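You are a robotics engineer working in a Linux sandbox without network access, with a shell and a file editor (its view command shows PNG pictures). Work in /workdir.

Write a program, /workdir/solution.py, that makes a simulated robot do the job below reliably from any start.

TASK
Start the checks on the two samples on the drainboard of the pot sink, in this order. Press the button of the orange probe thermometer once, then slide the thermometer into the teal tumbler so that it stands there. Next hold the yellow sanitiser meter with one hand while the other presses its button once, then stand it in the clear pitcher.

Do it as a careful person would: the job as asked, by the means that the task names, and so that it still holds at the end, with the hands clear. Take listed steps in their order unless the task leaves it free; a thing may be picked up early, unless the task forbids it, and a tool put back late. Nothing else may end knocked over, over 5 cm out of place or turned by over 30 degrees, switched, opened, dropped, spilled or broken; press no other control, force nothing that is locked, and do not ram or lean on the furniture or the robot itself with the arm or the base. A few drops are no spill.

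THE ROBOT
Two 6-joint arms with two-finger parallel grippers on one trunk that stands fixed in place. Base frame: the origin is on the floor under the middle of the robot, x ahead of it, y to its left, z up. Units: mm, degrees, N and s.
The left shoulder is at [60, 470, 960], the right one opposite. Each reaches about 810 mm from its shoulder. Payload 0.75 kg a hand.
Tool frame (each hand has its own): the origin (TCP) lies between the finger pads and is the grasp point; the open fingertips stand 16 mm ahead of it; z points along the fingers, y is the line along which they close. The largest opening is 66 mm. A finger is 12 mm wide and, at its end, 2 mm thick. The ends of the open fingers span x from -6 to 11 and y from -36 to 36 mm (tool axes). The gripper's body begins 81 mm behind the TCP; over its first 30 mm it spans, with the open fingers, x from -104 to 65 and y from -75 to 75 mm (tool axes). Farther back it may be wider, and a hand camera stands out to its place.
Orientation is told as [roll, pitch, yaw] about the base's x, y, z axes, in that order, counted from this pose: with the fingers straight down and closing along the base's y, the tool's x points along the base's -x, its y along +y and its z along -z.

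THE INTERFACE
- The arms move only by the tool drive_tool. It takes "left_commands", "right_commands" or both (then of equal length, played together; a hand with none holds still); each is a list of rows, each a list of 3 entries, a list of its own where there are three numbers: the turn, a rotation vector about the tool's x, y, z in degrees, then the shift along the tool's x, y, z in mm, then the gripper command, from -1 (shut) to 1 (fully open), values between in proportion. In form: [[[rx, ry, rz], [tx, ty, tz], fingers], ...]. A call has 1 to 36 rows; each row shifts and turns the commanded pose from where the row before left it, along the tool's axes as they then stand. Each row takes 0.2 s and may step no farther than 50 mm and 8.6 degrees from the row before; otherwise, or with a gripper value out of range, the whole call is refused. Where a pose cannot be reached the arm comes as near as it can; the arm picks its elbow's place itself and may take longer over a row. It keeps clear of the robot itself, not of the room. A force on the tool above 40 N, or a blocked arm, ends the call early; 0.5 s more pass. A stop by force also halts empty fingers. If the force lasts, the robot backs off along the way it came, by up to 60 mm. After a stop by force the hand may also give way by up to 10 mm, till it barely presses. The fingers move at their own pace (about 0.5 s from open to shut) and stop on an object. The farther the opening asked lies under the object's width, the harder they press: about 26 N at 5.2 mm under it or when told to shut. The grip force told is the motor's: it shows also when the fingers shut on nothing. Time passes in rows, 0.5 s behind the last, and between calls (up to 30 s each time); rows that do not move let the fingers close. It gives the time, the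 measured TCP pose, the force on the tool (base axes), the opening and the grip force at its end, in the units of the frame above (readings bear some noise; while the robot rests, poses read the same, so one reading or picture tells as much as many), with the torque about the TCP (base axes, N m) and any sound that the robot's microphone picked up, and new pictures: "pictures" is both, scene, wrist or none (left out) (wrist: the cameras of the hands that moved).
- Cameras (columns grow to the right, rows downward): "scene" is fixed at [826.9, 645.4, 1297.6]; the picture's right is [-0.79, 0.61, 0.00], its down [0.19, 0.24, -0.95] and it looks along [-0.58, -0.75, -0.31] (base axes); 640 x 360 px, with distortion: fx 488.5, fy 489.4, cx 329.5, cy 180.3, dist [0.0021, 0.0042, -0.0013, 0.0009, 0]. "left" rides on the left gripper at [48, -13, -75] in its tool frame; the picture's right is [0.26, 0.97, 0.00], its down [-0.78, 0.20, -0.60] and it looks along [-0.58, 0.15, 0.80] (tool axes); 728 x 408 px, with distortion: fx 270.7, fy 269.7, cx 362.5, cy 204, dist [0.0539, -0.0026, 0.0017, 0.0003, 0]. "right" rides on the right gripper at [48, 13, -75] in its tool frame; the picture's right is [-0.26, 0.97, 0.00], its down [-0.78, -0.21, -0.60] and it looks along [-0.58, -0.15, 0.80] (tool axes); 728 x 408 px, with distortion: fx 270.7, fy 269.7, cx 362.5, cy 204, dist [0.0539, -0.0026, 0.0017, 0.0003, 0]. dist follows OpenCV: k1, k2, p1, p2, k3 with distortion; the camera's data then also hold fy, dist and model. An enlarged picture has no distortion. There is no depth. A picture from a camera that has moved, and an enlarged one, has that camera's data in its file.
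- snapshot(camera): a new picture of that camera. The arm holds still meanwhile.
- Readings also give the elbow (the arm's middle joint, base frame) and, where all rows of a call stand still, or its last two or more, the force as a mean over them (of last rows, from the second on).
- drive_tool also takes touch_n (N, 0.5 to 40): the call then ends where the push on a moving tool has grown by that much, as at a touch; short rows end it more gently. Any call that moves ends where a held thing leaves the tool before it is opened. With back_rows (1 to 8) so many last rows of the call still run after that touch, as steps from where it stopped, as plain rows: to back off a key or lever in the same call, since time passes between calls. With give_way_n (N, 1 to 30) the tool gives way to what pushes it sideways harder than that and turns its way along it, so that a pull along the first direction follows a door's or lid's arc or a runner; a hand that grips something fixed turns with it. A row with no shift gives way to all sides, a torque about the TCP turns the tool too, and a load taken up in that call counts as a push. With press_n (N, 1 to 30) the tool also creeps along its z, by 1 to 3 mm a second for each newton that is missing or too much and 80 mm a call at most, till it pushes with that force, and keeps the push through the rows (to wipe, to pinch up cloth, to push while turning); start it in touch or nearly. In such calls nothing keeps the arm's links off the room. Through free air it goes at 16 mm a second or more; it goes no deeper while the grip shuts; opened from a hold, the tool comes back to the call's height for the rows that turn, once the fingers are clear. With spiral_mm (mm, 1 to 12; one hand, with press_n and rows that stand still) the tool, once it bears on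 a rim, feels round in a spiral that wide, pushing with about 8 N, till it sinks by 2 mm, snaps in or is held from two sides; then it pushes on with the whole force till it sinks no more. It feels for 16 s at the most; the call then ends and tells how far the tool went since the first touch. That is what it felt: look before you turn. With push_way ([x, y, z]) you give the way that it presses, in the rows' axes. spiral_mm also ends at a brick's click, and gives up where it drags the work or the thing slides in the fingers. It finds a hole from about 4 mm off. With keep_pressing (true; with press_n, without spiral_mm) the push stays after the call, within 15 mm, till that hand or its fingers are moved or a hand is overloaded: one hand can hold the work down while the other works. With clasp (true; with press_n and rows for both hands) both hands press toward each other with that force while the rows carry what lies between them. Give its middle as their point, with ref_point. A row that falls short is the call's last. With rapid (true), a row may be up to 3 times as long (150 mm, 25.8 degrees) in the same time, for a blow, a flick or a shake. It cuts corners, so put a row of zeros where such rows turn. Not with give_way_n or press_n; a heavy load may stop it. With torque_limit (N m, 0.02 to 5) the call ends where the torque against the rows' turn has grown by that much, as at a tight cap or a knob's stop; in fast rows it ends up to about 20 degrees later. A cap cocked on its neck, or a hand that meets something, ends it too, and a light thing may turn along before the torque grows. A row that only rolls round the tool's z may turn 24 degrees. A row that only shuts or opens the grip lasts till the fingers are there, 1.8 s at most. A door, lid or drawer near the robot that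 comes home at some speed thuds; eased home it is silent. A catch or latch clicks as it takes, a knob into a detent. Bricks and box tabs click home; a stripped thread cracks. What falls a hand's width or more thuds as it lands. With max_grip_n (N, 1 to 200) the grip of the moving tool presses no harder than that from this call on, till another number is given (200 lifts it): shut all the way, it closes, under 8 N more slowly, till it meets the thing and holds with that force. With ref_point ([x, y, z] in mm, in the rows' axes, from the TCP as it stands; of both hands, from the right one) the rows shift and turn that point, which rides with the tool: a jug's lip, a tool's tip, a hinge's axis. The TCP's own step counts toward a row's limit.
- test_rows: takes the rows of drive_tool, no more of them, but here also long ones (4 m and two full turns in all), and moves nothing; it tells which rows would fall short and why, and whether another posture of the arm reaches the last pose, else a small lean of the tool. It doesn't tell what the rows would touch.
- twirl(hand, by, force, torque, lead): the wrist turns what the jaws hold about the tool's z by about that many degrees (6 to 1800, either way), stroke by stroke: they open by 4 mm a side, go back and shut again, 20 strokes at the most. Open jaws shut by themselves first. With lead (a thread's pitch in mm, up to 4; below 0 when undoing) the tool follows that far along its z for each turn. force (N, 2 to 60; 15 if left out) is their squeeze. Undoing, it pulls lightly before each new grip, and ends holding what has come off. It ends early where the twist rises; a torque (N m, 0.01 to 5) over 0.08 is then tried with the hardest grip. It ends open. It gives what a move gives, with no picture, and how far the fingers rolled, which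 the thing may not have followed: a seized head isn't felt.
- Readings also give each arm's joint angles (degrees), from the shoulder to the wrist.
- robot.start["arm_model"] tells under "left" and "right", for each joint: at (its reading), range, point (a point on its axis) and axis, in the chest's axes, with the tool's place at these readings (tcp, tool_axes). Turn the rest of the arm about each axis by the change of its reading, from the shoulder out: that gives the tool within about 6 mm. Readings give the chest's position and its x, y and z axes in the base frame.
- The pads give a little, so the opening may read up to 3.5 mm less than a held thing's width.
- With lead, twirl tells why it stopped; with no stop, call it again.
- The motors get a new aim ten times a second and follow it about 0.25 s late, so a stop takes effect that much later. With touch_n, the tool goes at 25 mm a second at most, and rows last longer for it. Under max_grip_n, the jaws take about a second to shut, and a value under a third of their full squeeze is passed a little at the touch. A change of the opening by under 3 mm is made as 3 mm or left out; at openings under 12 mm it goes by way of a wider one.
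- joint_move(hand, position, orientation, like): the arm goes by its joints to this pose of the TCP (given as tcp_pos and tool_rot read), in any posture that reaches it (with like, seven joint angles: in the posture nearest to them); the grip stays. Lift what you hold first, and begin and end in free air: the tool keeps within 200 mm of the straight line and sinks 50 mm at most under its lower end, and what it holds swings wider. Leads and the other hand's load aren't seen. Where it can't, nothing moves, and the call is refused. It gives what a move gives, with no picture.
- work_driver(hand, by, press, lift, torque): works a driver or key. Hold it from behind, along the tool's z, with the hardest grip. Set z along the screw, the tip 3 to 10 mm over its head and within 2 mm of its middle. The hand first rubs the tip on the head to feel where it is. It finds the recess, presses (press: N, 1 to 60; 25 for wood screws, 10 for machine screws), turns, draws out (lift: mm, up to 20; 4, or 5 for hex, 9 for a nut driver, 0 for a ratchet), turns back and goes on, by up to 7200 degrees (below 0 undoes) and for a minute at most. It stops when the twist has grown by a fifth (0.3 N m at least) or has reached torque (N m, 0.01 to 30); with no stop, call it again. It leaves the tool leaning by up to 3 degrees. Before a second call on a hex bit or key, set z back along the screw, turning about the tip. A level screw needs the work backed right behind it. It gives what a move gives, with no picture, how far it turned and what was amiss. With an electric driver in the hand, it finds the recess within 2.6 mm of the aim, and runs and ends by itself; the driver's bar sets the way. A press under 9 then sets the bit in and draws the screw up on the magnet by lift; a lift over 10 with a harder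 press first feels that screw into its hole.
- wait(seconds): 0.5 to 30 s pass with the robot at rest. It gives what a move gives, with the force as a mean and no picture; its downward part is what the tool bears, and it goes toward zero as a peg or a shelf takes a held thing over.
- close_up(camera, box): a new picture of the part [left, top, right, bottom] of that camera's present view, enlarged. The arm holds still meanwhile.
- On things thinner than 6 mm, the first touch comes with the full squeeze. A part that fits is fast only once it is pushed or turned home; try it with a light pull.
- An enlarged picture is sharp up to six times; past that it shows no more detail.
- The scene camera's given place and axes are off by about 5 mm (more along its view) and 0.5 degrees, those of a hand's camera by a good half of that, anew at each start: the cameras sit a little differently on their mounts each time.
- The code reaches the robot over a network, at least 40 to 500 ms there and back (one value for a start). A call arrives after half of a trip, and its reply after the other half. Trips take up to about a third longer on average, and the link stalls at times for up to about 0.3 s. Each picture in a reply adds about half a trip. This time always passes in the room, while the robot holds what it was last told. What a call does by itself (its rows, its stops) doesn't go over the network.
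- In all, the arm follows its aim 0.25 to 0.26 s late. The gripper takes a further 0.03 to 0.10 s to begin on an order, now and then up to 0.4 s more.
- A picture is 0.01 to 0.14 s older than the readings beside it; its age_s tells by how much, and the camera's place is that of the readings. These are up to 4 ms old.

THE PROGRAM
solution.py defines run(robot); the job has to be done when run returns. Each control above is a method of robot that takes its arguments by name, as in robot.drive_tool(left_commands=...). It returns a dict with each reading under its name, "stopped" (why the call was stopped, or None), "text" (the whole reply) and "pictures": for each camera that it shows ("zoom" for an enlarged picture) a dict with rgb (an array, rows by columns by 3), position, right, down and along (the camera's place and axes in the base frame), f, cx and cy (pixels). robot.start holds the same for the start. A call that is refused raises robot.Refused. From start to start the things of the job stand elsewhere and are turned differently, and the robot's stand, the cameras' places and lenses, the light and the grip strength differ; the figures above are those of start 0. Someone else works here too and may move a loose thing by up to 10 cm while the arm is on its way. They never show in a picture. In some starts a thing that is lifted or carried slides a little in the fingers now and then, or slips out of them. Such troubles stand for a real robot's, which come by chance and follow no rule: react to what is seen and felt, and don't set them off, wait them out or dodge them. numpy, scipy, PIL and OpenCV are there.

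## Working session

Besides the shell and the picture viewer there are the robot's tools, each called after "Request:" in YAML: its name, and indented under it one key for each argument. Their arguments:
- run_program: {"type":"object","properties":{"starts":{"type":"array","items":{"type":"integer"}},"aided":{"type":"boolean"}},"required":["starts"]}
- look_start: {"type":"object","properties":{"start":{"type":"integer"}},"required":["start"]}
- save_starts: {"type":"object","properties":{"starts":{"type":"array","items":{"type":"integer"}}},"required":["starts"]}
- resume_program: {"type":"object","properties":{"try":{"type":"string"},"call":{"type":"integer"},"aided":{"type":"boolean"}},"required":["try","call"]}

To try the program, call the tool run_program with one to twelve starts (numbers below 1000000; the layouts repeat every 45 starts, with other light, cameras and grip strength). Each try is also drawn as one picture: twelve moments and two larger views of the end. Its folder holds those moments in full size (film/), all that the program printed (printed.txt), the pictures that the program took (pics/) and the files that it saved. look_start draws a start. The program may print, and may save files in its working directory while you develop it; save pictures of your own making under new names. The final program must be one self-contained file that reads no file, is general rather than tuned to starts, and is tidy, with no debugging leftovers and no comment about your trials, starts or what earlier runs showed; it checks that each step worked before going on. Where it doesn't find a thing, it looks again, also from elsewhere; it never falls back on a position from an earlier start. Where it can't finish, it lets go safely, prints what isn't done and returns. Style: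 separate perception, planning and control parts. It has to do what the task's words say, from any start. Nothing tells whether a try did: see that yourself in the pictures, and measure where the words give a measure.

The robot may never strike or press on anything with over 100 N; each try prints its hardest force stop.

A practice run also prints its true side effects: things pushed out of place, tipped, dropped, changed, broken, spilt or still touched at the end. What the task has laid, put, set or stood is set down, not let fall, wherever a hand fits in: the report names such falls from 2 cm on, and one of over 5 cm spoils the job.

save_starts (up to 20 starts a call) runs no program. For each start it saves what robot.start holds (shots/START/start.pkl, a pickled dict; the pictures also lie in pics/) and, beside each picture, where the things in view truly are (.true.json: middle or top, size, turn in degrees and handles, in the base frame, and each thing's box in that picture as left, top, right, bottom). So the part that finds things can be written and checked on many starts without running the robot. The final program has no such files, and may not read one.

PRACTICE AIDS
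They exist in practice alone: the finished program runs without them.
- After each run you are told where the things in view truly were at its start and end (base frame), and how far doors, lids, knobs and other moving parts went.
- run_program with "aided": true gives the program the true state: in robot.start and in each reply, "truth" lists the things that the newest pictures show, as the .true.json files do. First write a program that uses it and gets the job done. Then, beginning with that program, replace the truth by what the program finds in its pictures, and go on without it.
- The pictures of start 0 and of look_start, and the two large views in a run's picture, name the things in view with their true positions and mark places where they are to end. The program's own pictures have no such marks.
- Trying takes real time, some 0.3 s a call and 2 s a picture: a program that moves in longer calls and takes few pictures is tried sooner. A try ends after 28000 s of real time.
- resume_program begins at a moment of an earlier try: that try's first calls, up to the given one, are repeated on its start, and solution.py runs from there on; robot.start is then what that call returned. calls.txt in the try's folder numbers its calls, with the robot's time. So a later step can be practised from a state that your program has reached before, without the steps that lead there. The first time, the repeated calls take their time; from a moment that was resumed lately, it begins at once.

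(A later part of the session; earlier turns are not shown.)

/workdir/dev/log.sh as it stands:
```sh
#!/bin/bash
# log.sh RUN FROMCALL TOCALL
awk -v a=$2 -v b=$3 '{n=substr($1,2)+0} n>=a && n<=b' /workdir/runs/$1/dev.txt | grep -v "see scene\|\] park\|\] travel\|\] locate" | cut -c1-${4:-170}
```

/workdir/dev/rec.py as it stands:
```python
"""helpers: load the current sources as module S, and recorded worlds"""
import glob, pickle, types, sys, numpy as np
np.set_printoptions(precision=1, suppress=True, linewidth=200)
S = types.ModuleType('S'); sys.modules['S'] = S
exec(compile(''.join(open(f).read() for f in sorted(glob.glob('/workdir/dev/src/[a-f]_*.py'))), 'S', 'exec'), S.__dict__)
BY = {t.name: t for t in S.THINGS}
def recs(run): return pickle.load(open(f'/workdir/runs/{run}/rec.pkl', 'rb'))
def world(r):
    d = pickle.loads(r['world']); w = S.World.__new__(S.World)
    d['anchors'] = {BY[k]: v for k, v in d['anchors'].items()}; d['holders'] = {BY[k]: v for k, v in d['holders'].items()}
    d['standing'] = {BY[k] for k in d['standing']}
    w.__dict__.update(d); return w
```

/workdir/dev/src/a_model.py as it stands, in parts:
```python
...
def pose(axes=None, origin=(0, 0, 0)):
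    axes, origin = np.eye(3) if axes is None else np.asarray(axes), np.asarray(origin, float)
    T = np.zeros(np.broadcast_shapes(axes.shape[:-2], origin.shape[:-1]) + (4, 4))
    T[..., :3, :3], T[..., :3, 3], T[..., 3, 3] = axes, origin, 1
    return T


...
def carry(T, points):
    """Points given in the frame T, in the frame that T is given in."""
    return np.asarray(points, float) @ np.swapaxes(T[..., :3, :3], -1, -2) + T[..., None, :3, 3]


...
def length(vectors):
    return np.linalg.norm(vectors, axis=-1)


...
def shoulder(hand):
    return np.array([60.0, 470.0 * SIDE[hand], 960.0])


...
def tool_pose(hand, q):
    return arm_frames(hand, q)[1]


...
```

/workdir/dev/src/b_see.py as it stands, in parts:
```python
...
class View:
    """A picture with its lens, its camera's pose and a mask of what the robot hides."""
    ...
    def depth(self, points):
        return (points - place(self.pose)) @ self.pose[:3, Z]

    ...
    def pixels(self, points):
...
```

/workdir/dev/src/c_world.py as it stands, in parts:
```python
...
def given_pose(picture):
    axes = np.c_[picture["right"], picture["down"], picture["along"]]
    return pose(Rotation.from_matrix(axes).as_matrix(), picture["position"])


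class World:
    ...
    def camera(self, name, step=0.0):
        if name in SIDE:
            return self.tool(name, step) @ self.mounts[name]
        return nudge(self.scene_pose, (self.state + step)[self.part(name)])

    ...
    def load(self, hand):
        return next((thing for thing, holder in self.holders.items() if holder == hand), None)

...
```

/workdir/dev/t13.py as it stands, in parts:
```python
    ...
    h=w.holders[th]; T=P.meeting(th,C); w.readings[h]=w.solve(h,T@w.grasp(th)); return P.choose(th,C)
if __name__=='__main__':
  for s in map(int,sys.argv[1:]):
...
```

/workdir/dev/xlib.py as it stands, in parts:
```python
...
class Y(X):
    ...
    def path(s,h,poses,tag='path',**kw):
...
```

View /workdir/runs/012_start17/film.png

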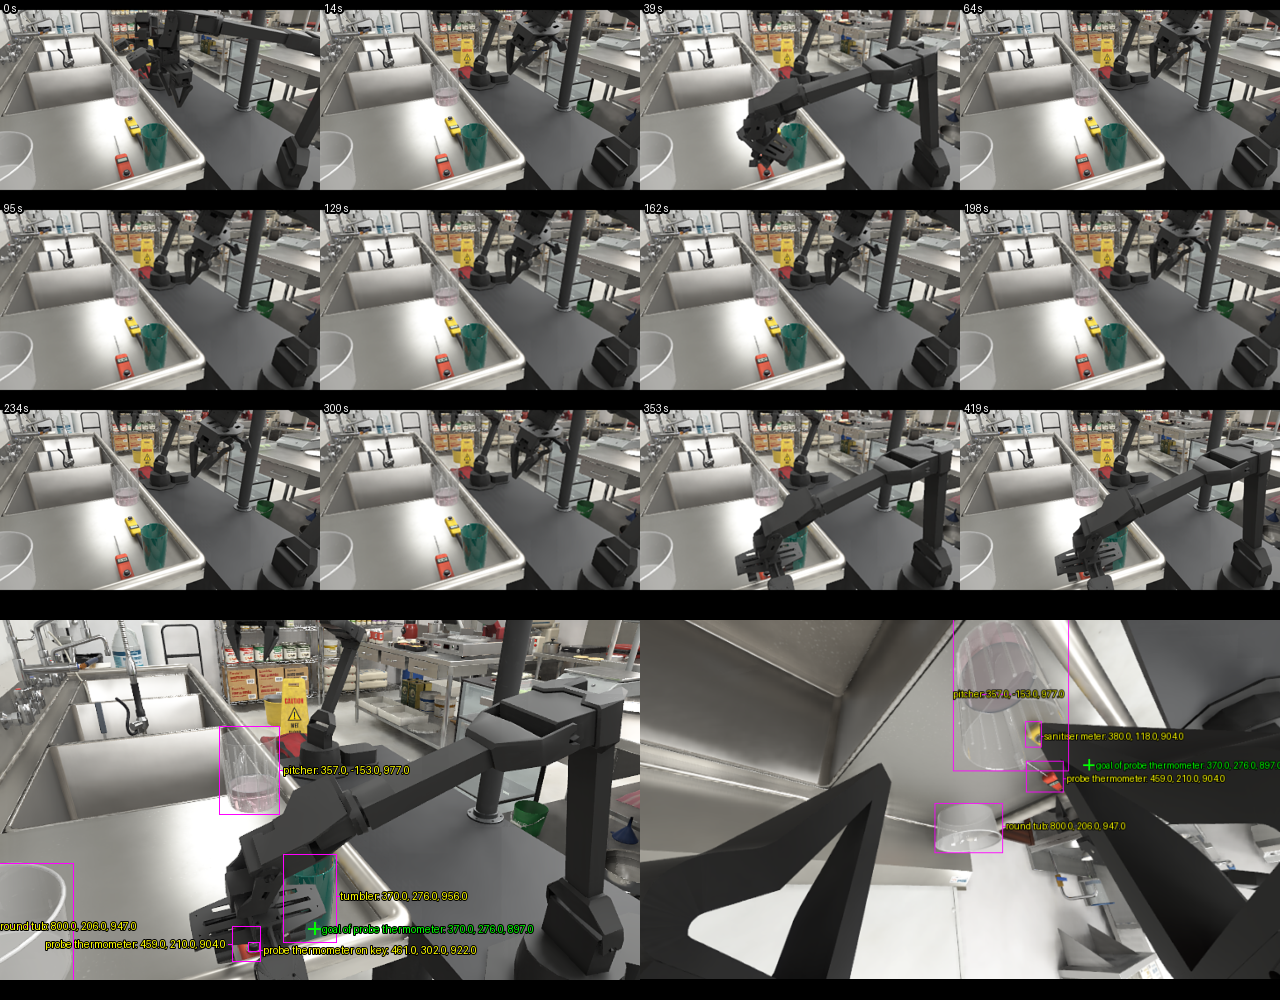

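```bash
cd /workdir && cat > dev/show.py <<'EOF'
"""show.py RUN N... : recorded pictures with the model's outline (after the fit) -> dev/m.png"""
from rec import *
import cv2
run, ns = sys.argv[1], [int(a) for a in sys.argv[2:]]
R = recs(run); ims = []
for n in ns:
    rs = [r for r in R if r['n'] == n]; r = rs[-1]; i = R.index(r)
    w = world(r); v = S.View(r['pic'], w.camera(r['cam']) @ r['aim']); im = r['pic']['rgb'].copy()
    for th in w.anchors:
        for sh in th.shapes:
            P = S.carry(w.pose(th), sh.points)
            if v.depth(P).min() > 5: cv2.polylines(im, [cv2.convexHull(v.pixels(P).clip(-3000, 3000).astype(np.int32))], True, (0, 255, 0), 1)
    cv2.putText(im, f"{n} {r['cam']} {r['found']}", (5, 20), 0, 0.6, (0, 0, 255), 2)
    ims.append(cv2.resize(im, (728, 408)))
while len(ims) % 2: ims.append(np.zeros_like(ims[0]))
cv2.imwrite('/workdir/dev/m.png', np.vstack([np.hstack(ims[i:i + 2]) for i in range(0, len(ims), 2)])[..., ::-1])
EOF
cd dev && python3 show.py 012_start17 31 35 45 49
```

```text
(no output)
```

View /workdir/dev/m.png

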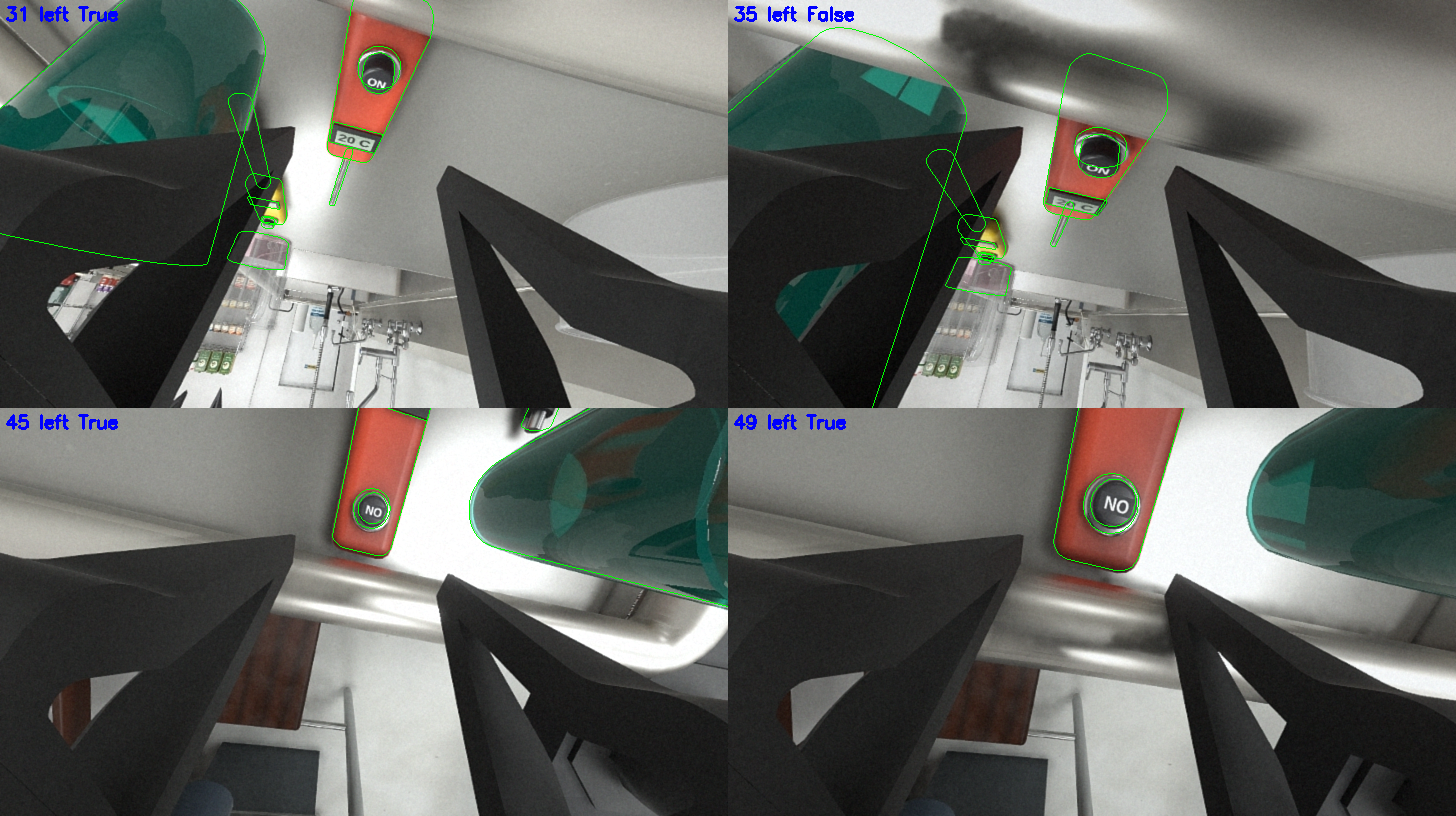

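```bash
cd /workdir && cat > dev/top2.py <<'EOF'
from rec import *
import cv2, json
def start(s): return pickle.load(open(f'/workdir/shots/{s}/start.pkl', 'rb'))
def top(v, z, x=(150, 950), y=(-650, 550), mm=2.5):
    xs, ys = np.meshgrid(np.arange(x[1], x[0], -mm), np.arange(y[1], y[0], -mm), indexing='ij')
    P = np.stack([xs, ys, np.full_like(xs, z)], -1); px = v.pixels(P).astype(np.float32); px[v.depth(P) < 50] = -1
    return cv2.remap(v.rgb, px, None, cv2.INTER_LINEAR)
if __name__ == '__main__':
    ims = []
    for s in sys.argv[2:]:
        st = start(s); p = st['pictures']['scene']; v = S.View(p, S.given_pose(p)); im = top(v, float(sys.argv[1]))
        for x in range(200, 950, 100): cv2.line(im, (0, int((950 - x) / 2.5)), (12, int((950 - x) / 2.5)), (255, 255, 0)); cv2.putText(im, str(x), (14, int((950 - x) / 2.5) + 4), 0, 0.35, (255, 255, 0))
        for y in range(-600, 550, 100): cv2.line(im, (int((550 - y) / 2.5), 308), (int((550 - y) / 2.5), 320), (255, 255, 0)); cv2.putText(im, str(y), (int((550 - y) / 2.5) - 12, 304), 0, 0.35, (255, 255, 0))
        cv2.putText(im, f"{s} {np.array(p['position']).round()}", (60, 14), 0, 0.45, (255, 0, 0)); ims.append(im)
    cv2.imwrite('/workdir/dev/m.png', np.vstack([np.hstack(ims[i:i + 3]) for i in range(0, len(ims), 3)])[..., ::-1])
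EOF
cd dev && python3 top2.py 930 0 1 2 3 4 5 6 12 17; python3 - <<'EOF'
import json,glob
for s in range(35):
    out={}
    for f in glob.glob(f'/workdir/shots/{s}/**/*.true.json', recursive=True):
        d=json.load(open(f)); 
        for t in (d if isinstance(d,list) else d.get('things',d.get('truth',[]))):
            if not any(k in t['name'] for k in ('thermometer','meter','pitcher','tumbler','teal')): out[t['name']]=(t.get('centre') or t.get('top'))
    print(s,out)
EOF
```

```text
0 {}
1 {}
2 {}
3 {}
4 {}
5 {}
6 {'round tub': [759.0, 230.0, 947.0]}
7 {}
8 {}
9 {}
10 {'glass rinser star': [480.0, 1110.0, 909.0]}
11 {}
12 {'round tub': [753.0, 130.0, 947.0]}
13 {}
14 {}
15 {}
16 {}
17 {}
18 {}
19 {}
20 {}
21 {}
22 {}
23 {}
24 {}
25 {}
26 {}
27 {}
28 {}
29 {'glass rinser star': [380.0, 1110.0, 909.0]}
30 {}
31 {}
32 {}
33 {}
34 {}
```

View /workdir/dev/m.png

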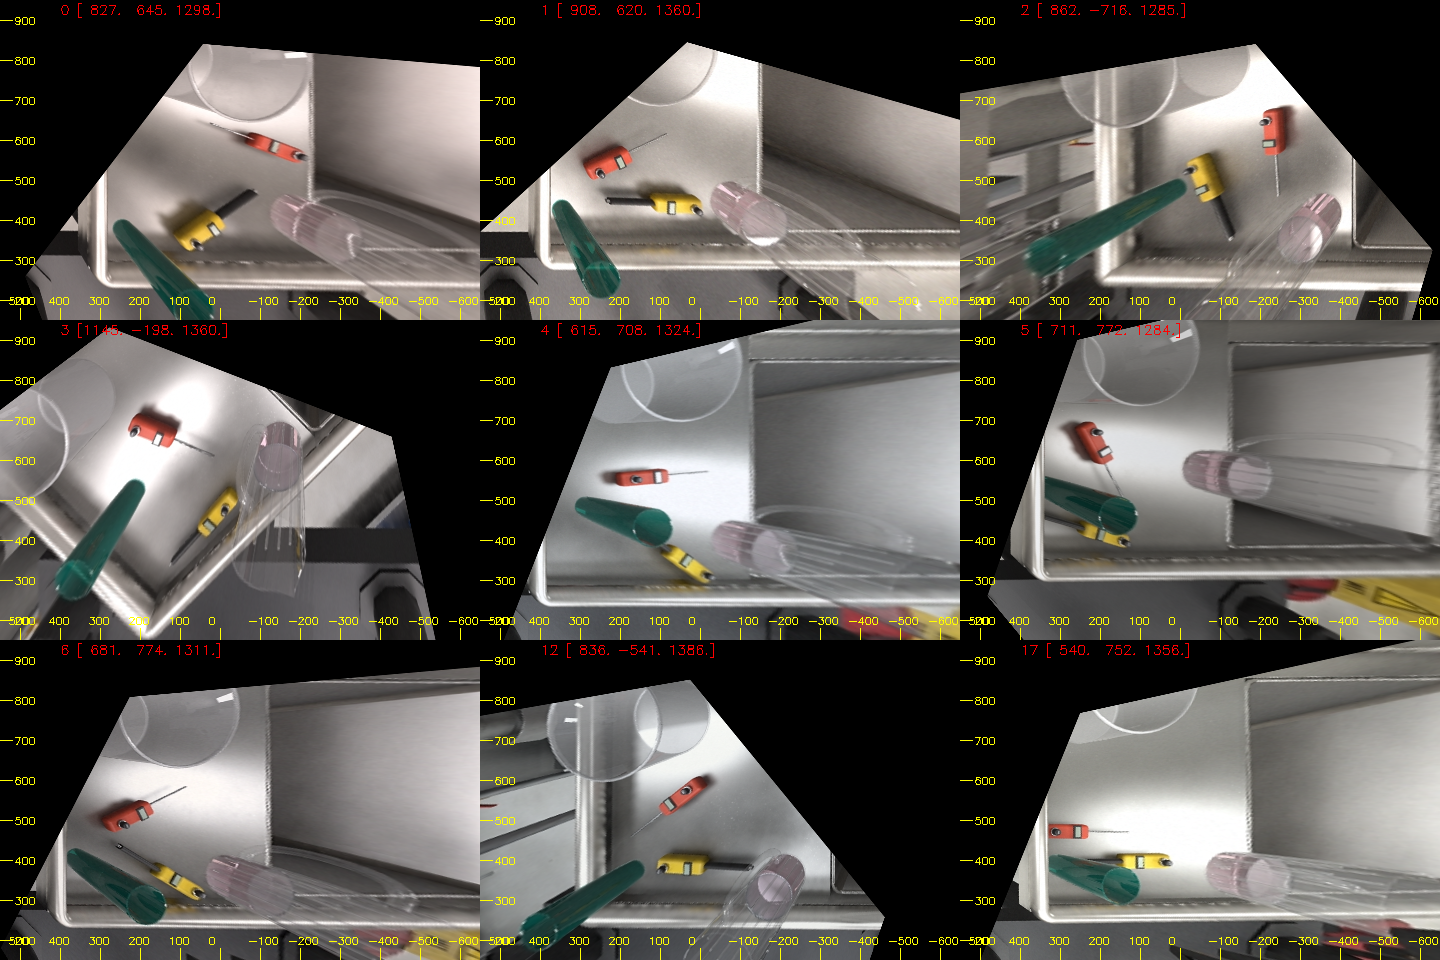

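```bash
cd /workdir && for r in 012_start10 012_start13; do awk '/insert thermometer/{f=1} /RESULT thermometer/{f=0} f' runs/$r/dev.txt | grep -v "\] park\|\] travel\|\] locate\|meter True  (q.* ok) err \[.*0.\]$\|see scene pitcher\|see scene meter" | cut -c1-200; echo; done
```

```text
[46 67] insert thermometer tumbler
[47 76]   drive l 36 [ 498.5  231.5 1227.1] q [  40    1   74  -37   59 -132] F 15 w 39.6   
[48 77]   drive l 3 [ 495.1  237.8 1235.6] q [  40   -1   76  -38   58 -134] F 21 w 39.6   
[49 77]   see left thermometer True  (q0.87 d[ 0 -1  0 -1  0  0] ok) err [ -1.2 -10.1   2. ] [ -0.1 -10.6   1.9] held tip[-7.7 -0.7  1.5] b20 s16 w1 A
[50 77]   see scene tumbler False  err [ 1.3 -9.3]
[50 77]   see scene thermometer True  (q0.83 d[-17  -2  -8  -2   2   0] ok) err [-0.3 -9.2  1.5] [ -0.4 -10.4   1.5] held tip[-7.6 -0.7  1.5] b20 s16 w0 A
[51 77]   see left tumbler True  (q0.74 d[-1 -3  7 -1  1  0] ok) err [ 0.2 -9.3]
[52 80]   drive l 2 [ 497.   236.8 1221.2] q [  40   -1   79  -40   56 -132] F 21 w 39.6   
[52 80]   settled 0.5 [-0.4  0.6 -0.4  0.1  0.3  0.2]
[53 82]   drive l 8 [ 487.3  229.5 1146.9] q [  42   -3   96  -49   45 -118] F 17 w 39.6   
[54 82]   see left thermometer True  (q0.85 d[0 0 0 0 0 0] ok) err [-0.4 -9.7  1.4] [ 0.1 -9.7  1.3] held tip[-7.5 -0.6  1.6] b20 s16 w1 A
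[55 84]   drive l 4 [ 484.6  230.4 1110.9] q [  42   -3  103  -55   40 -110] F 6 w 39.6   
[56 85]   drive l 4 [ 481.6  223.6 1072.4] q [  43   -1  108  -63   37 -100] F 12 w 39.6   
[56 85]   settled 3.7 [ 0.3  4.2  1.8 -0.1  0.5  1. ]
[57 87]   drive l 2 [ 480.2  224.  1068. ] q [  43   -1  109  -63   36 -100] F 5 w 53.6   
[58 89]   drive l 8 [ 423.2  227.7 1103.5] q [  50  -10  112  -60   46 -103] F 15 w 53.6   
[59 89]   see left thermometer True  (q0.91 d[ 3 -1 -1 -2  3 -1] ok) err [ -1.3 -10.    1.3] [  0.4 -11.4   1.5]
[60 97]   drive l 36 [ 323.9  361.6 1182.4] q [ 22 -24  93   0  90 -44] F 8 w 53.6   
[61 100]   drive l 12 [ 288.   359.9 1209.1] q [ 17 -27  90  11  97 -33] F 9 w 53.6   
[62 102]   drive l 2 [ 287.4  359.6 1210.7] q [ 17 -27  89  11  97 -33] F 9 w 65.5   
[63 102]   see scene tumbler True  (q0.64 d[ 0  0 36 -2 -1  0] ok) err [-0.4 -9.4]
[63 102]   see scene thermometer True  (q0.75 d[-14  -1  -5   0   2  -1] ok) err [ -1.3 -10.    1.3] [  0.4 -11.4   1.5]

[86 155] insert thermometer tumbler
[87 162]   drive r 28 [ 284.5 -350.7 1215.2] q [ 14 -27  89  18  98 -35] F 7 w 54.2   
[88 164]   drive r 2 [ 283.9 -350.9 1215.5] q [ 14 -27  89  18  98 -35] F 3 w 65.9   
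[89 172]   drive l 36 [ 340.1   88.6 1083.8] q [ 45  -1  96  28  50 -81] F 8 w 37.3   
[90 180]   drive l 36 [ 436.3  181.9 1169. ] q [  47   -6   91  -31   49 -103] F 14 w 37.3   
[91 184]   drive l 16 [ 473.   223.7 1241.8] q [  47   -6   89  -62   51 -114] F 13 w 37.3   
[92 184]   see left thermometer True  (q0.92 d[ 4  0 -3  0 -2  0] ok) err [-0.3  1.6  1.2] [0.1 1.  2. ] held tip[22.4 -0.3 -5.7] b3 s1 w0 A
[93 184]   see scene tumbler True  (q0.87 d[ 4  4  5 -1  0  0] ok) err [2.3 1.4]
[93 184]   see scene thermometer True  (q0.94 d[ 3  6 -7  0  2  3] ok) err [1.1 0.4 0.9] [ 0.8 -0.6  0.8] held tip[22.5 -0.4 -5.4] b2 s1 w-0 A
[94 184]   see left tumbler True  (q0.65 d[10 -3  4  0 -5  0] ok) err [1.5 1.2]
[95 188]   drive l 6 [ 467.6  235.7 1231.8] q [  50   -3   86  -66   63 -107] F 17 w 37.3   
[95 188]   settled 1.4 [-0.9  0.   0.6 -0.1  0.1  0.2]
[96 190]   drive l 8 [ 458.1  233.3 1155.3] q [ 52  -3 101 -73  60 -91] F 5 w 37.3   
[97 190]   see left thermometer True  (q0.91 d[0 0 0 0 0 0] ok) err [0.8 0.4 2.5] [0.  0.  2.5] held tip[22.4 -0.3 -5.7] b3 s1 w-0 A
[98 192]   drive l 4 [ 453.6  234.  1120. ] q [ 52  -2 107 -77  59 -83] F 4 w 37.3   
[99 194]   drive l 4 [ 450.6  234.1 1094.2] q [ 53  -1 112 -83  59 -75] F 13 w 37.3   
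[100 194]   drive l 1 [ 450.3  236.5 1093.3] q [ 53  -1 112 -83  59 -74] F 23 w 37.3   
[101 195]   drive l 1 [ 447.5  235.5 1080.5] q [ 53   0 113 -81  59 -74] F 19 w 37.3   
[102 196]   drive l 1 [ 449.6  233.7 1080.3] q [ 53   0 112 -80  59 -75] F 11 w 37.3   
[103 197]   drive l 1 [ 449.3  235.5 1080.6] q [ 53   0 113 -82  59 -74] F 15 w 37.3   
[103 197]   settled 3.3 [-2.7  0.6  0.3 -0.2 -0.  -0.3]
[104 199]   drive l 2 [ 449.3  235.5 1080.6] q [ 53   0 113 -82  59 -74] F 4 w 54.2   
[105 202]   drive l 8 [ 383.8  223.6 1098. ] q [ 64  -6 115 -77  70 -76] F 14 w 54.2   
[106 202]   see left thermometer True  (q0.94 d[ 0 -2 -2  3  4 -1] ok) err [ 0.9 -0.7  1.4] [0.7 0.1 1.9]
[107 210]   drive l 36 [ 309.2  353.3 1177.1] q [ 22 -24  93   5  92 -41] F 6 w 54.2   
[108 213]   drive l 11 [ 286.   348.1 1214. ] q [ 14 -28  90  18  96 -36] F 7 w 54.2   
[109 214]   drive l 2 [ 285.4  348.3 1215.8] q [ 15 -28  90  18  96 -36] F 5 w 65.9   
[110 214]   see scene tumbler True  (q0.81 d[3 2 3 0 0 0] ok) err [1.5 1.3]
[110 214]   see scene thermometer True  (q0.94 d[ 0  2 -3  0  0  0] ok) err [ 0.9 -0.7  1.4] [0.7 0.1 1.9]
```

```bash
cd /workdir && cat > dev/moves.py <<'EOF'
"""moves.py RUNPREFIX: when did vessels truly move (aided runs)"""
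from rec import *
import os
for d in sorted(glob.glob(f'/workdir/runs/{sys.argv[1]}*'), key=lambda d: (len(d), d)):
    last, out = {}, []
    for r in recs(os.path.basename(d)):
        for t in r['truth'] or []:
            if t['name'] in ('tumbler', 'pitcher'):
                c = np.r_[t['centre'][:2], t['yaw']]
                if t['name'] in last and abs((c - last[t['name']][0] + 180) % 360 - 180).max() > 1.5: out.append(f"{t['name']} {last[t['name']][1]}..{r['n']} {(c - last[t['name']][0]).astype(int)}")
                last[t['name']] = c, r['n']
    if out: print(os.path.basename(d), '; '.join(out))
EOF
cd dev; python3 moves.py 010; python3 moves.py 012; cd ..; dev/log.sh 012_start10 13 46 140| grep -v settled
```

```text
010_start3 tumbler 126..133 [-3  0  6]
010_start6 tumbler 95..100 [0 4 0]; tumbler 100..104 [ 0 -4  0]
012_start10 tumbler 88..93 [13 20 -6]; tumbler 93..102 [ 0 -2 -3]
012_start13 pitcher 81..86 [   0   -2 -359]; tumbler 157..162 [ 5 26  1]; tumbler 162..170 [ 1 -8  3]; pitcher 198..207 [-3  0 -1]
012_start14 tumbler 68..76 [-1 -2  3]
[13 15] press thermometer tumbler
[13 15]   choose left 0.8 tip[34.  -3.6 25.2] b8 s0 w75 A
[13 15]   choose left 0.8 tip[34.  -3.6 25.2] b8 s0 w75 A
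[14 22]   drive l 2 [ 285.2  348.8 1214.6] q [ 17 -27  89  15  97 -34] F 5 w 0.0   
[15 28]   drive l 25 [ 560.5  132.6 1030.8] q [ 37  33  53 -10  67  12] F 22 w 0.0   
[16 28]   see left thermometer True  (q0.95 d[-7  5  4  2  1 -1] ok) err [  1.7 -11.7   0. ] [  0.7 -11.5   0. ]
[17 30]   drive l 2 [ 553.1  124.2 1035. ] q [ 38  33  52 -10  69  12] F 13 w 0.0   
[18 31]   drive l 6 [557.8 123.9 986.1] q [ 38  33  60 -10  59  13] F 8 w 0.0   
[19 31]   see left thermometer True  (q0.95 d[0 2 1 1 0 0] ok) err [  1.3 -11.8   0. ] [  0.3 -11.5   0.1]
[20 34]   drive l 4 [574.  115.5 951.4] q [ 37  38  58 -10  56  13] F 23 w 0.0   
[21 34]   drive l 1 [573.3 113.3 950.6] q [ 38  38  58 -10  56  13] F 20 w 0.0   
[22 35]   drive l 1 [572.1 117.8 948.2] q [ 37  38  59 -10  56  13] F 27 w 0.0   
[23 36]   drive l 1 [570.1 114.  958.7] q [ 38  37  58 -10  57  13] F 8 w 0.0   
[24 37]   drive l 1 [572.2 117.1 950.7] q [ 37  37  60 -10  55  13] F 11 w 0.0   
[25 38]   drive l 1 [572.6 117.  944.1] q [ 37  38  60 -10  54  13] F 22 w 0.0   
[26 39]   drive l 1 [572.1 111.9 947.1] q [ 38  38  59 -10  54  13] F 9 w 0.0   
[27 40]   drive l 1 [573.1 114.2 944.1] q [ 37  38  60 -11  54  14] F 19 w 0.0   
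[28 40]   drive l 1 [573.1 115.9 942.5] q [ 37  38  60 -10  54  13] F 15 w 0.0 click  
[29 42]   drive l 2 [573.8 118.6 954.6] q [ 37  38  58 -10  57  13] F 9 w 0.0   
[29 42]   pushed True
[30 44]   drive l 10 [ 550.1  123.4 1042.2] q [38 32 52 -9 68 12] F 8 w 0.0   
[30 44] stand thermometer tumbler
[30 44] pick_up thermometer
[30 44]   choose left 5.3 tip[-8.   0.   2.2] b21 s21 w0 A
[31 46]   drive l 2 [ 549.2  122.6 1046.2] q [38 31 52 -9 68 12] F 8 w 53.6   
[32 52]   drive l 22 [ 549.5   97.  1006.5] q [ 35  37  48   7  69 -71] F 23 w 53.6   
[33 52]   see left thermometer True  (q0.90 d[ 1  1 -1  0  0  0] ok) err [ -1.2 -13.4   0. ] [ -0.3 -14.1   0.1]
[34 54]   drive l 6 [550.8  95.2 939.8] q [ 35  39  57   7  59 -73] F 5 w 53.6   
[35 55]   drive l 1 [547.4  88.7 945.1] q [ 36  39  56   8  60 -74] F 15 w 53.6   
[36 56]   drive l 1 [549.9  92.2 941.7] q [ 36  39  57   8  59 -73] F 22 w 53.6   
[37 57]   drive l 1 [550.6  93.5 944.2] q [ 36  39  57   7  59 -73] F 25 w 53.6   
[38 57]   see left thermometer True  (q0.88 d[2 1 0 1 0 0] ok) err [ -0.9 -12.8   0. ] [ -0.1 -13.5   0. ]
[39 58]   drive l 1 [547.9  94.1 947.2] q [ 35  39  57   8  60 -74] F 12 w 53.6   
[40 60]   drive l 4 [556.   77.1 917.1] q [ 36  44  54   8  58 -73] F 30 w 54.1   
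[41 61]   drive l 1 [557.2  76.8 917.1] q [ 36  44  53   8  58 -73] F 21 w 54.1   
[42 62]   drive l 1 [557.4  76.9 917.2] q [ 36  44  53   8  58 -73] F 4 w 53.8   
[43 63]   drive l 1 [560.1  80.1 917.2] q [ 36  44  53   8  58 -73] F 13 w 53.6   
[44 64]   drive l 2 [560.6  81.4 916. ] q [ 36  44  54   8  57 -74] F 12 w 41.4   
[45 67]   drive l 10 [551.6 102.  988.1] q [ 35  38  49   7  68 -72] F 11 w 39.6   
[46 67]   see left thermometer True  (q0.84 d[ 2 -2 -2 -5  0 -1] ok) err [ -1.5 -11.4  -1.9] [ -2.4 -10.8  -2.3] held tip[-7.7 -1.1  1.2] b2
[46 67] insert thermometer tumbler
```

```bash
cd /workdir && dev/log.sh 012_start10 86 93 190| grep -v settled; echo; dev/log.sh 012_start13 155 170 190| grep -v settled; echo;  awk '/hand_over meter/{f=1} f' runs/012_start15/dev.txt | grep -v "see scene\|\] park\|\] travel\|\] locate\|settled" | head -12 | cut -c1-170
```

```text
[86 150]   drive r 2 [ 311.   -10.6 1189.7] q [ 58  -1  86  16  37 -59] F 19 w 54.1   
[87 152]   drive r 6 [ 337.5   27.1 1160.2] q [ 58   7  81  17  33 -60] F 19 w 54.1   
[88 152]   see right meter True  (q0.99 d[ 2  0 -1 -1 -1  0] ok) err [-0.1 -5.1  0.2] [ 0.2 -5.4  0.7] held tip[-23.4   0.8  -6.2] b-19 s8 w-0 B
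[89 154]   drive r 4 [ 352.5   52.2 1142.1] q [ 58  13  76  18  32 -61] F 19 w 54.1   
[90 155]   drive r 2 [ 352.8   53.1 1142.8] q [ 58  13  76  18  32 -62] F 19 w 37.3   
[91 157]   drive l 2 [ 321.7   94.5 1127.6] q [ 30  17 105 106  94  12] F 2 w 54.5   
[92 159]   drive l 8 [ 342.3  152.6 1106.8] q [ 22  19 107 100 103  10] F 12 w 54.5   
[93 159]   see right meter True  (q0.97 d[ 0 -1  0  0  0  0] ok) err [ 0.2 -5.7  1. ] [ 0.  -6.8  1.7] held tip[ 9.7  0.3 -6.6] b9 s-0 w-0 Ak

[155 305]   see right meter True  (q0.98 d[ 0 -1 -1 -1  0  1] ok) err [ 0.2  1.6 -0.2] [-0.4  1.3 -0.4] held tip[-25.1   0.3  -8.9] b-19 s-0 w-0 B
[156 307]   drive r 6 [ 413.8 -117.1 1140.4] q [  34   -3   98   49   39 -101] F 14 w 54.1   
[157 307]   see right meter True  (q0.99 d[ 1  1 -2 -1  0  0] ok) err [-0.5  1.8 -0.3] [-0.1  1.1  0. ] held tip[-25.2   0.3  -8.7] b-19 s-0 w-0 B
[158 309]   drive r 4 [ 427.6  -88.9 1123.9] q [  36    3   95   50   36 -101] F 15 w 54.1   
[159 311]   drive r 2 [ 428.3  -87.5 1124.2] q [  36    3   94   50   36 -101] F 13 w 37.3   
[160 312]   drive l 2 [ 426.2  -43.5 1128.9] q [ 40  42  67 122  76  22] F 9 w 54.2   
[161 314]   drive l 8 [ 436.9   13.4 1106.8] q [ 34  39  76 120  85  18] F 20 w 54.2   
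[162 314]   see right meter True  (q0.96 d[ 0  0  0 -1  0  0] ok) err [-0.8  1.1 -0.6] [-1.1  0.5 -0.2] held tip[ 8.1  0.2 -6.8] b10 s-1 w0 Ak
[163 316]   drive l 2 [ 436.6   14.1 1107. ] q [ 33  39  76 120  85  18] F 16 w 0.0   
[163 316]   choose None inf 
[164 324]   drive l 36 [ 262.3  235.6 1244.9] q [ 23 -21  88  42  91 -26] F 13 w 0.0   
[165 327]   drive l 8 [ 288.3  350.  1210.1] q [ 14 -27  90  18  96 -36] F 12 w 0.0   
[166 328]   drive l 2 [ 287.7  351.  1209.3] q [ 14 -27  91  18  96 -37] F 7 w 65.6   
[166 328] hold_up meter
[167 337]   drive r 36 [ 391.   -16.4 1132. ] q [ 43   8  92  71  35 -34] F 12 w 37.3   
[168 344]   drive r 36 [ 347.6   52.2 1140.1] q [51 14 89 94 33 46] F 16 w 37.3   
[169 346]   drive r 5 [ 345.    55.1 1141.2] q [51 14 89 95 33 50] F 13 w 37.3   
[170 346]   see right meter True  (q0.97 d[3 0 2 1 2 0] ok) err [-1.4 -1.4  1.5] [-1.5 -0.2  1.1] held tip[ 5.   0.1 -5. ] b13 s-0 w0 Ak
[170 346]   choose left 0.0 tip[35. -0. 23.] b-0 s0 w0 A

[103 168] hand_over meter
[103 168] hold_up meter
[104 176]   drive l 36 [ 474.7  115.9 1127.2] q [20 29 64 75 85 -9] F 22 w 37.2   
[105 184]   drive l 36 [ 467.3  102.9 1143.7] q [21 34 63 91 91 71] F 10 w 37.2   
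[106 189]   drive l 23 [ 463.   100.2 1152.6] q [ 22  36  63 100  95 119] F 3 w 37.2   
[107 189]   see left meter True  (q0.56 d[-1  0  0  0  0  0] ok) err [-0.3  0.9  0.4] [-0.8  2.  -0.5] held tip[-39.8   0.5  -5.5] b-40 s-1 w0 B
[107 189]   choose right 0.8 tip[10.  -0.  -5.5] b10 s0 w0 Ak
[108 191]   drive r 2 [ 285.1 -354.7 1214. ] q [ 14 -28  90  17  97 -36] F 8 w 54.0   
[109 196]   drive r 22 [ 406.5  -10.8 1180.6] q [41 17 64 44 58 -5] F 22 w 54.0   
[110 196]   see right meter True  (q0.97 d[ 2  1 -4  2 -2 -2] ok) err [-1.   0.  -0.1] [-2.1  0.4  0.1] held tip[-40.3   0.2  -5. ] b-40 s-1 w0 B
[111 197]   drive r 2 [ 415.6  -18.5 1175.9] q [40 16 66 45 56 -8] F 25 w 54.0   
[112 199]   drive r 6 [ 411.3   25.2 1148.2] q [45 21 64 44 50 -7] F 21 w 54.0   
```

```bash
cd /workdir && g(){ grep -B$2 -A1 -m$3 "TROUBLE" runs/$1/dev.txt | grep -v "see scene\|\] park\|\] travel\|\] locate\|settled" | cut -c1-165; echo; }; g 012_start15 9 2; g 012_start13 8 1; g 012_start18 22 1;  g 012_start8 8 1
```

```text
[76 128]   drive l 1 [404.4  -2.8 951.3] q [ 40  39  65  51  70 -55] F 19 w 54.0   
[77 128]   drive l 1 [403.2  -3.4 955. ] q [ 40  39  64  51  70 -55] F 22 w 54.0   
[78 130]   drive l 4 [396.4 -24.2 928.8] q [ 42  42  63  52  67 -54] F 23 w 53.5   
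[79 131]   drive l 1 [395.8 -25.2 929.2] q [ 42  42  63  52  67 -55] F 25 w 54.4   
[80 131]   drive l 1 [393.7 -25.1 929.3] q [ 42  42  64  52  67 -55] F 25 w 54.4   
[81 133]   drive l 2 [384.8 -29.2 930.6] q [ 43  42  64  52  67 -54] F 22 w 32.1   
[82 135]   drive l 10 [406.2   4.1 985. ] q [ 39  39  59  48  76 -48] F 9 w 28.8   
[82 135] TROUBLE the left hand does not hold the meter
[82 135] recover
--
[117 206]   drive l 8 [ 496.7  161.1 1133.3] q [ 14  40  60  98 102 121] F 23 w 54.2   
[118 206]   see right meter True  (q0.94 d[ 1  0  0 -1  0  0] ok) err [-1.7 -0.8 -0.6] [-2.9 -0.4  0.1] held tip[ 9.9  0.3 -7.7] b10 s-0 w-0 Ak
[119 207]   drive l 2 [ 496.9  161.6 1132.5] q [ 14  40  60  98 102 121] F 19 w 0.0   
[119 207]   choose left 1.0 tip[38.5 -1.6 25.2] b-29 s-10 w-32 A
[119 207]   choose left 1.0 tip[38.5 -1.6 25.2] b-29 s-10 w-32 A
[120 215]   drive l 36 [ 456.5  165.6 1070.2] q [ 14  32  89  99  98 -35] F 17 w 0.0   
[121 221]   drive l 25 [ 417.3  174.9 1042. ] q [  15   26  106  101   96 -123] F 16 w 0.0   
[122 221]   see left meter False  err [-2.1 -0.6 -0.3] [-3.3 -0.   0.4] held tip[ 9.9  0.3 -7.7] b10 s-0 w-0 Ak
[122 221] TROUBLE the left hand does not see the meter
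[122 221] recover

[122 236]   drive l 1 [401.6   8.8 949.1] q [ 48  35  62  16  68 132] F 10 w 54.1   
[123 237]   drive l 4 [402.   -2.4 911.7] q [ 49  39  63  16  64 133] F 7 w 53.8   
[124 238]   drive l 1 [402.9  -2.8 911.7] q [ 49  39  63  16  63 133] F 20 w 54.2   
[125 239]   drive l 1 [398.6  -6.7 916.2] q [ 50  38  62  16  64 133] F 6 w 54.1   
[126 240]   drive l 1 [402.1  -4.9 914.9] q [ 49  38  62  16  63 133] F 19 w 54.1   
[127 242]   drive l 2 [402.2  -3.8 914.5] q [ 49  38  63  16  63 133] F 3 w 0.0   
[127 242] TROUBLE the left hand's grip on the meter is bad
[127 242] recover

[34 46]   drive l 2 [ 662.3  247.2 1025.1] q [ 22  34  56  -6  51 -69] F 17 w 54.6   
[35 54]   drive l 36 [ 641.3  219.1 1003.7] q [ 27  41  44 -11  67  72] F 5 w 54.6   
[36 56]   drive l 5 [ 639.3  218.6 1002.7] q [ 27  41  44 -12  68  80] F 21 w 54.6   
[37 56]   see left thermometer True  (q0.86 d[ 0  1 -2  1  0  0] ok) err [10.9 -2.3 -0. ] [10.8 -2.1 -0. ]
[38 58]   drive l 6 [646.2 223.5 938.9] q [ 26  43  51 -13  60  82] F 4 w 54.6   
[39 59]   drive l 1 [643.4 218.8 937.7] q [ 27  43  51 -12  60  82] F 17 w 54.6   
[40 59]   drive l 1 [643.6 221.2 938.2] q [ 26  43  51 -12  60  82] F 10 w 54.6   
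[41 60]   drive l 1 [648.9 222.4 949.7] q [ 26  43  51 -12  60  82] F 17 w 54.6   
[42 60]   see left thermometer True  (q0.86 d[0 1 0 0 1 0] ok) err [10.8 -1.8 -0.1] [10.7 -1.5 -0. ]
[43 61]   drive l 1 [646.6 221.8 949.6] q [ 26  42  51 -12  60  82] F 25 w 54.6   
[44 62]   drive l 1 [643.5 224.1 940.4] q [ 26  43  52 -12  60  82] F 9 w 54.6   
[45 63]   drive l 1 [644.  224.5 938.2] q [ 26  43  52 -12  60  82] F 28 w 54.6   
[46 64]   drive l 1 [646.3 221.2 940.1] q [ 26  43  51 -12  59  82] F 8 w 54.6   
[47 66]   drive l 4 [667.1 221.9 917.7] q [ 25  48  46 -12  58  81] F 31 w 54.6   
[48 66]   drive l 1 [667.1 221.1 917.4] q [ 25  49  46 -12  58  81] F 14 w 54.2   
[49 67]   drive l 1 [664.7 220.8 917.2] q [ 26  49  45 -12  60  81] F 29 w 54.2   
[50 69]   drive l 2 [666.2 218.2 926.4] q [ 26  48  44 -13  60  82] F 7 w 0.0  stopped in row 2 (left hand): the held thing left the tool; the commanded pose is now 
[50 69] TROUBLE the left arm stopped: stopped in row 2 (left hand): the held thing left the tool; the commanded pose is now the measured one
[50 69] recover

[75 136]   drive l 4 [417.9 103.1 911.1] q [ 44  27  82   6  60 141] F 7 w 54.0   
[76 137]   drive l 1 [421.  106.4 912.7] q [ 43  27  82   6  60 141] F 4 w 54.0   
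[77 138]   drive l 1 [420.7 104.3 911.6] q [ 43  27  82   6  60 142] F 11 w 54.0   
[78 138]   drive l 1 [417.3 102.  913.7] q [ 44  27  82   6  60 141] F 8 w 54.0   
[79 140]   drive l 2 [417.5 101.7 914.3] q [ 44  26  82   6  60 141] F 2 w 37.2   
[80 142]   drive l 10 [420.4 111.5 964.2] q [ 43  23  77   6  69 142] F 9 w 0.0  stopped in row 7 (left hand): the held thing left the tool; the commanded pose is no
[80 142] TROUBLE the left arm stopped: stopped in row 7 (left hand): the held thing left the tool; the commanded pose is now the measured one
[80 142] recover
```

```bash
cd /workdir/dev && cat > t21.py <<'EOF'
from rec import *
np.set_printoptions(precision=2)
D = []
for f in sorted(glob.glob('/workdir/runs/012*/drv.pkl')):
    for e in pickle.load(open(f, 'rb')): e['run'] = f.split('/')[-2]; D.append(e)
print(len(D))
# lag at the end of a call, by joint, for calls whose last rows moved that joint
for kind, sel in (('long', lambda e: len(e['aims']) >= 10), ('4-9', lambda e: 4 <= len(e['aims']) < 10), ('1 row', lambda e: len(e['aims']) == 1)):
    print(kind)
    for j in range(6):
        out = []
        for sgn in (1, -1):
            L = [(e['aims'][-1] - e['q1'])[j] for e in D if e['ok'] and sel(e) and sgn * (e['q1'] - e['q0'])[j] > 0.15 and sgn * (e['aims'][-1] - np.r_[[e['aim0']], e['aims']][-2])[j] > 0.01]
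            out.append(f"{sgn:+d}: n{len(L):3d} {np.percentile(L, [10, 50, 90]) if L else ''}")
        print('  j', j + 1, *out)
# per run: j2
for run in sorted({e['run'] for e in D}):
    for hand in ('left', 'right'):
        o = []
        for j in range(6):
            m = [np.median([(e['aims'][-1] - e['q1'])[j] for e in D if e['run'] == run and e['hand'] == hand and e['ok'] and len(e['aims']) >= 4 and sgn * (e['q1'] - e['q0'])[j] > 0.5 and sgn * (e['aims'][-1] - e['aims'][-2])[j] > 0.01] or [np.nan]) for sgn in (1, -1)]
            o.append(f"{(m[0] + m[1]) / 2:5.2f}±{(m[0] - m[1]) / 2:4.2f}")
        if hand == 'left' or run[-1] in '78': print(run, hand[0], *o)
EOF
python3 t21.py
```

```text
1202
long
  j 1 +1: n 93 [-0.16  0.13  0.65] -1: n131 [-0.28  0.05  0.92]
  j 2 +1: n 77 [-0.42  0.17  0.53] -1: n140 [-2.47 -1.13 -0.57]
  j 3 +1: n 90 [0.06 0.34 0.64] -1: n117 [-0.92 -0.41  0.07]
  j 4 +1: n108 [-0.47  0.13  0.85] -1: n121 [-0.79 -0.11  0.51]
  j 5 +1: n126 [-0.39 -0.06  0.4 ] -1: n 93 [-0.84 -0.39 -0.  ]
  j 6 +1: n117 [-0.32  0.2   0.68] -1: n113 [-0.54 -0.07  0.36]
4-9
  j 1 +1: n143 [-0.04  0.2   0.51] -1: n 76 [-0.29 -0.1   0.15]
  j 2 +1: n169 [-0.2   0.28  0.73] -1: n 53 [-2.05 -1.62 -1.06]
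  j 3 +1: n141 [-0.01  0.36  0.85] -1: n 89 [-0.94 -0.58 -0.22]
  j 4 +1: n109 [-0.17  0.31  0.89] -1: n 94 [-0.68 -0.2   0.28]
  j 5 +1: n 57 [-0.13  0.12  0.49] -1: n176 [-0.88 -0.39 -0.01]
  j 6 +1: n108 [-0.33  0.22  0.76] -1: n104 [-0.58 -0.21  0.21]
1 row
  j 1 +1: n107 [0.02 0.23 0.46] -1: n 79 [-0.36 -0.23 -0.02]
  j 2 +1: n 57 [0.11 0.39 1.  ] -1: n 63 [-2.9  -2.29 -1.44]
  j 3 +1: n107 [0.06 0.39 0.9 ] -1: n119 [-0.83 -0.45 -0.09]
  j 4 +1: n123 [-0.02  0.34  0.9 ] -1: n 99 [-0.43 -0.04  0.51]
  j 5 +1: n102 [-0.32  0.01  0.43] -1: n132 [-0.71 -0.32  0.05]
  j 6 +1: n112 [-0.15  0.12  0.45] -1: n118 [-0.54 -0.2   0.08]
012_start10 l -0.15±0.14 -1.38±1.01  0.09±0.50  0.61±0.14 -0.18±0.37 -0.07±0.20
012_start11 l  0.02±0.07 -0.46±0.75 -0.16±0.44 -0.02±0.19 -0.04±0.25 -0.01±0.08
012_start12 l  0.03±0.06 -0.59±0.86 -0.02±0.37 -0.13±0.21 -0.10±0.24  0.17±0.31
012_start13 l  0.20±0.18 -0.44±0.64 -0.09±0.49  0.16±0.33 -0.20±0.27 -0.03±0.12
012_start14 l  0.07±0.06 -0.48±0.88 -0.08±0.44  0.08±0.39 -0.12±0.13 -0.11±0.15
012_start15 l -0.22±0.13 -1.10±0.88  0.16±0.36  0.81±0.17 -0.05±0.17 -0.39±0.17
012_start16 l  0.08±0.15 -0.70±0.96 -0.03±0.28  0.08±0.30 -0.26±0.13 -0.04±0.22
012_start17 l -0.00±0.08 -0.49±0.74  0.07±0.51  0.12±0.04 -0.13±0.24  0.02±0.34
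012_start17 r   nan± nan   nan± nan   nan± nan   nan± nan   nan± nan   nan± nan
012_start18 l -0.01±0.07 -0.77±0.70 -0.31±0.49  0.10±0.14 -0.28±0.28 -0.02±0.20
012_start18 r   nan± nan   nan± nan   nan± nan   nan± nan   nan± nan   nan± nan
012_start7 l  0.12±0.09 -0.33±0.62 -0.16±0.52  0.05±0.15 -0.26±0.17  0.06±0.17
012_start7 r  0.84±-0.18 -0.41±0.78 -0.08±0.53 -0.34±0.18 -0.22±0.15  0.22±0.07
012_start8 l  0.15±0.08 -0.71±0.96 -0.04±0.39 -0.09±0.20 -0.19±0.15  0.10±0.19
012_start8 r  0.13±0.08 -0.23±0.87 -0.40±0.47 -0.33±-0.02 -0.33±-0.01 -0.00±0.21
012_start9 l  0.28±0.12 -0.68±1.01 -0.35±0.56 -0.07±0.29 -0.07±0.33  0.09±-0.03
```

```bash
cd /workdir/dev && cat > t22.py <<'EOF'
from rec import *
np.set_printoptions(precision=2)
rows = {j: [] for j in range(6)}
for f in sorted(glob.glob('/workdir/runs/012*/drv.pkl')):
    for hand in ('left', 'right'):
        D = [e for e in pickle.load(open(f, 'rb')) if e['hand'] == hand]
        for a, b in zip(D, D[1:]):
            if not (a['ok'] and b['ok']) or len(b['aims']) > 4 or b['load']: continue
            T = S.tool_pose(hand, b['q1'])
            if T[2, 3] < 955: continue
            for j in range(6):
                dq0 = (a['q1'] - a['q0'])[j]; da0 = (a['aims'][-1] - np.r_[[a['aim0']], a['aims']][-2])[j]
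                da = (b['aims'][-1] - b['aim0'])[j]; dq = (b['q1'] - b['q0'])[j]
                if abs(dq0) > 0.15 and dq0 * da0 > 0 and abs(da) > 0.05: rows[j].append((np.sign(dq0), da, dq, len(b['aims']), len(a['aims']), S.length(T[:2, 3] - S.shoulder(hand)[:2])))
for j in range(6):
    r = np.array(rows[j]); same = r[:, 0] * r[:, 1] > 0; loss = (r[:, 1] - r[:, 2]) * np.sign(r[:, 1])
    for name, m in (('same', same), ('rev', ~same)):
        print('j', j + 1, name, m.sum(), 'aim', np.median(abs(r[m, 1])).round(2), 'loss', np.percentile(loss[m], [5, 25, 50, 75, 95]), 'moved', (abs(r[m, 2]) > 0.05).mean().round(2), ' after long', np.percentile(loss[m & (r[:, 4] > 9)], [10, 50, 90]))
r = np.array(rows[1]); m = r[:, 0] * r[:, 1] < 0
print(np.c_[r[m, 5], r[m, 1], r[m, 2], r[m, 4]][np.argsort(r[m, 5])][::2].T)
EOF
python3 t22.py
```

```text
j 1 same 67 aim 0.36 loss [-0.23 -0.11 -0.    0.08  0.19] moved 0.94  after long [-0.15  0.    0.12]
j 1 rev 67 aim 0.6 loss [0.09 0.19 0.29 0.38 0.55] moved 0.9  after long [0.13 0.23 0.38]
j 2 same 61 aim 0.61 loss [-0.33 -0.13 -0.02  0.08  0.23] moved 0.98  after long [-0.29  0.09  0.21]
j 2 rev 49 aim 2.13 loss [1.53 1.62 1.96 2.16 2.44] moved 0.55  after long [1.84 1.96 2.5 ]
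j 3 same 75 aim 0.39 loss [-0.54 -0.18 -0.03  0.08  0.28] moved 1.0  after long [-0.69  0.07  0.64]
j 3 rev 63 aim 1.28 loss [0.3  0.59 0.78 0.97 1.29] moved 0.92  after long [0.48 0.77 1.26]
j 4 same 44 aim 0.35 loss [-0.42 -0.22 -0.04  0.1   0.47] moved 0.95  after long [-0.39 -0.21  0.27]
j 4 rev 83 aim 0.68 loss [-0.23  0.08  0.31  0.53  0.73] moved 0.88  after long [-0.23  0.31  0.48]
j 5 same 56 aim 0.86 loss [-0.57 -0.3  -0.09  0.08  0.31] moved 0.95  after long [-0.25 -0.09  0.31]
j 5 rev 74 aim 0.81 loss [-0.09  0.17  0.31  0.6   0.82] moved 0.88  after long [-0.19  0.52  0.81]
j 6 same 38 aim 0.64 loss [-0.53 -0.39 -0.07  0.05  0.39] moved 1.0  after long [-0.45 -0.07  0.08]
j 6 rev 83 aim 0.68 loss [-0.25  0.1   0.31  0.46  0.74] moved 0.95  after long [-0.24  0.31  0.82]
[[412.19 452.08 476.83 488.54 498.65 511.57 527.87 540.95 547.37 554.35 558.08 560.76 563.34 566.12 575.4  576.98 577.77 579.91 581.67 584.81 602.52 613.6  625.14 642.14 651.83]
 [ -2.14  -1.6   -1.6    2.16  -2.26  -1.81   6.91  -1.64  -1.6   -2.17  -1.48  -1.61  -2.09   3.08  -3.38  -1.6    2.13  -1.85   2.74  -1.79   7.    -1.62  -1.86  -1.89  -2.74]
 [ -0.3    0.     0.     0.2   -0.3    0.     4.7    0.1    0.     0.     0.     0.     0.     0.7   -0.9    0.     0.     0.     0.4    0.     4.9    0.     0.1    0.    -0.4 ]
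 [ 47.     6.     4.     4.     6.     6.     1.     4.     6.     4.     4.     6.     4.     1.    22.     4.     1.     4.     1.    30.     1.     6.    26.     4.    30.  ]]
```

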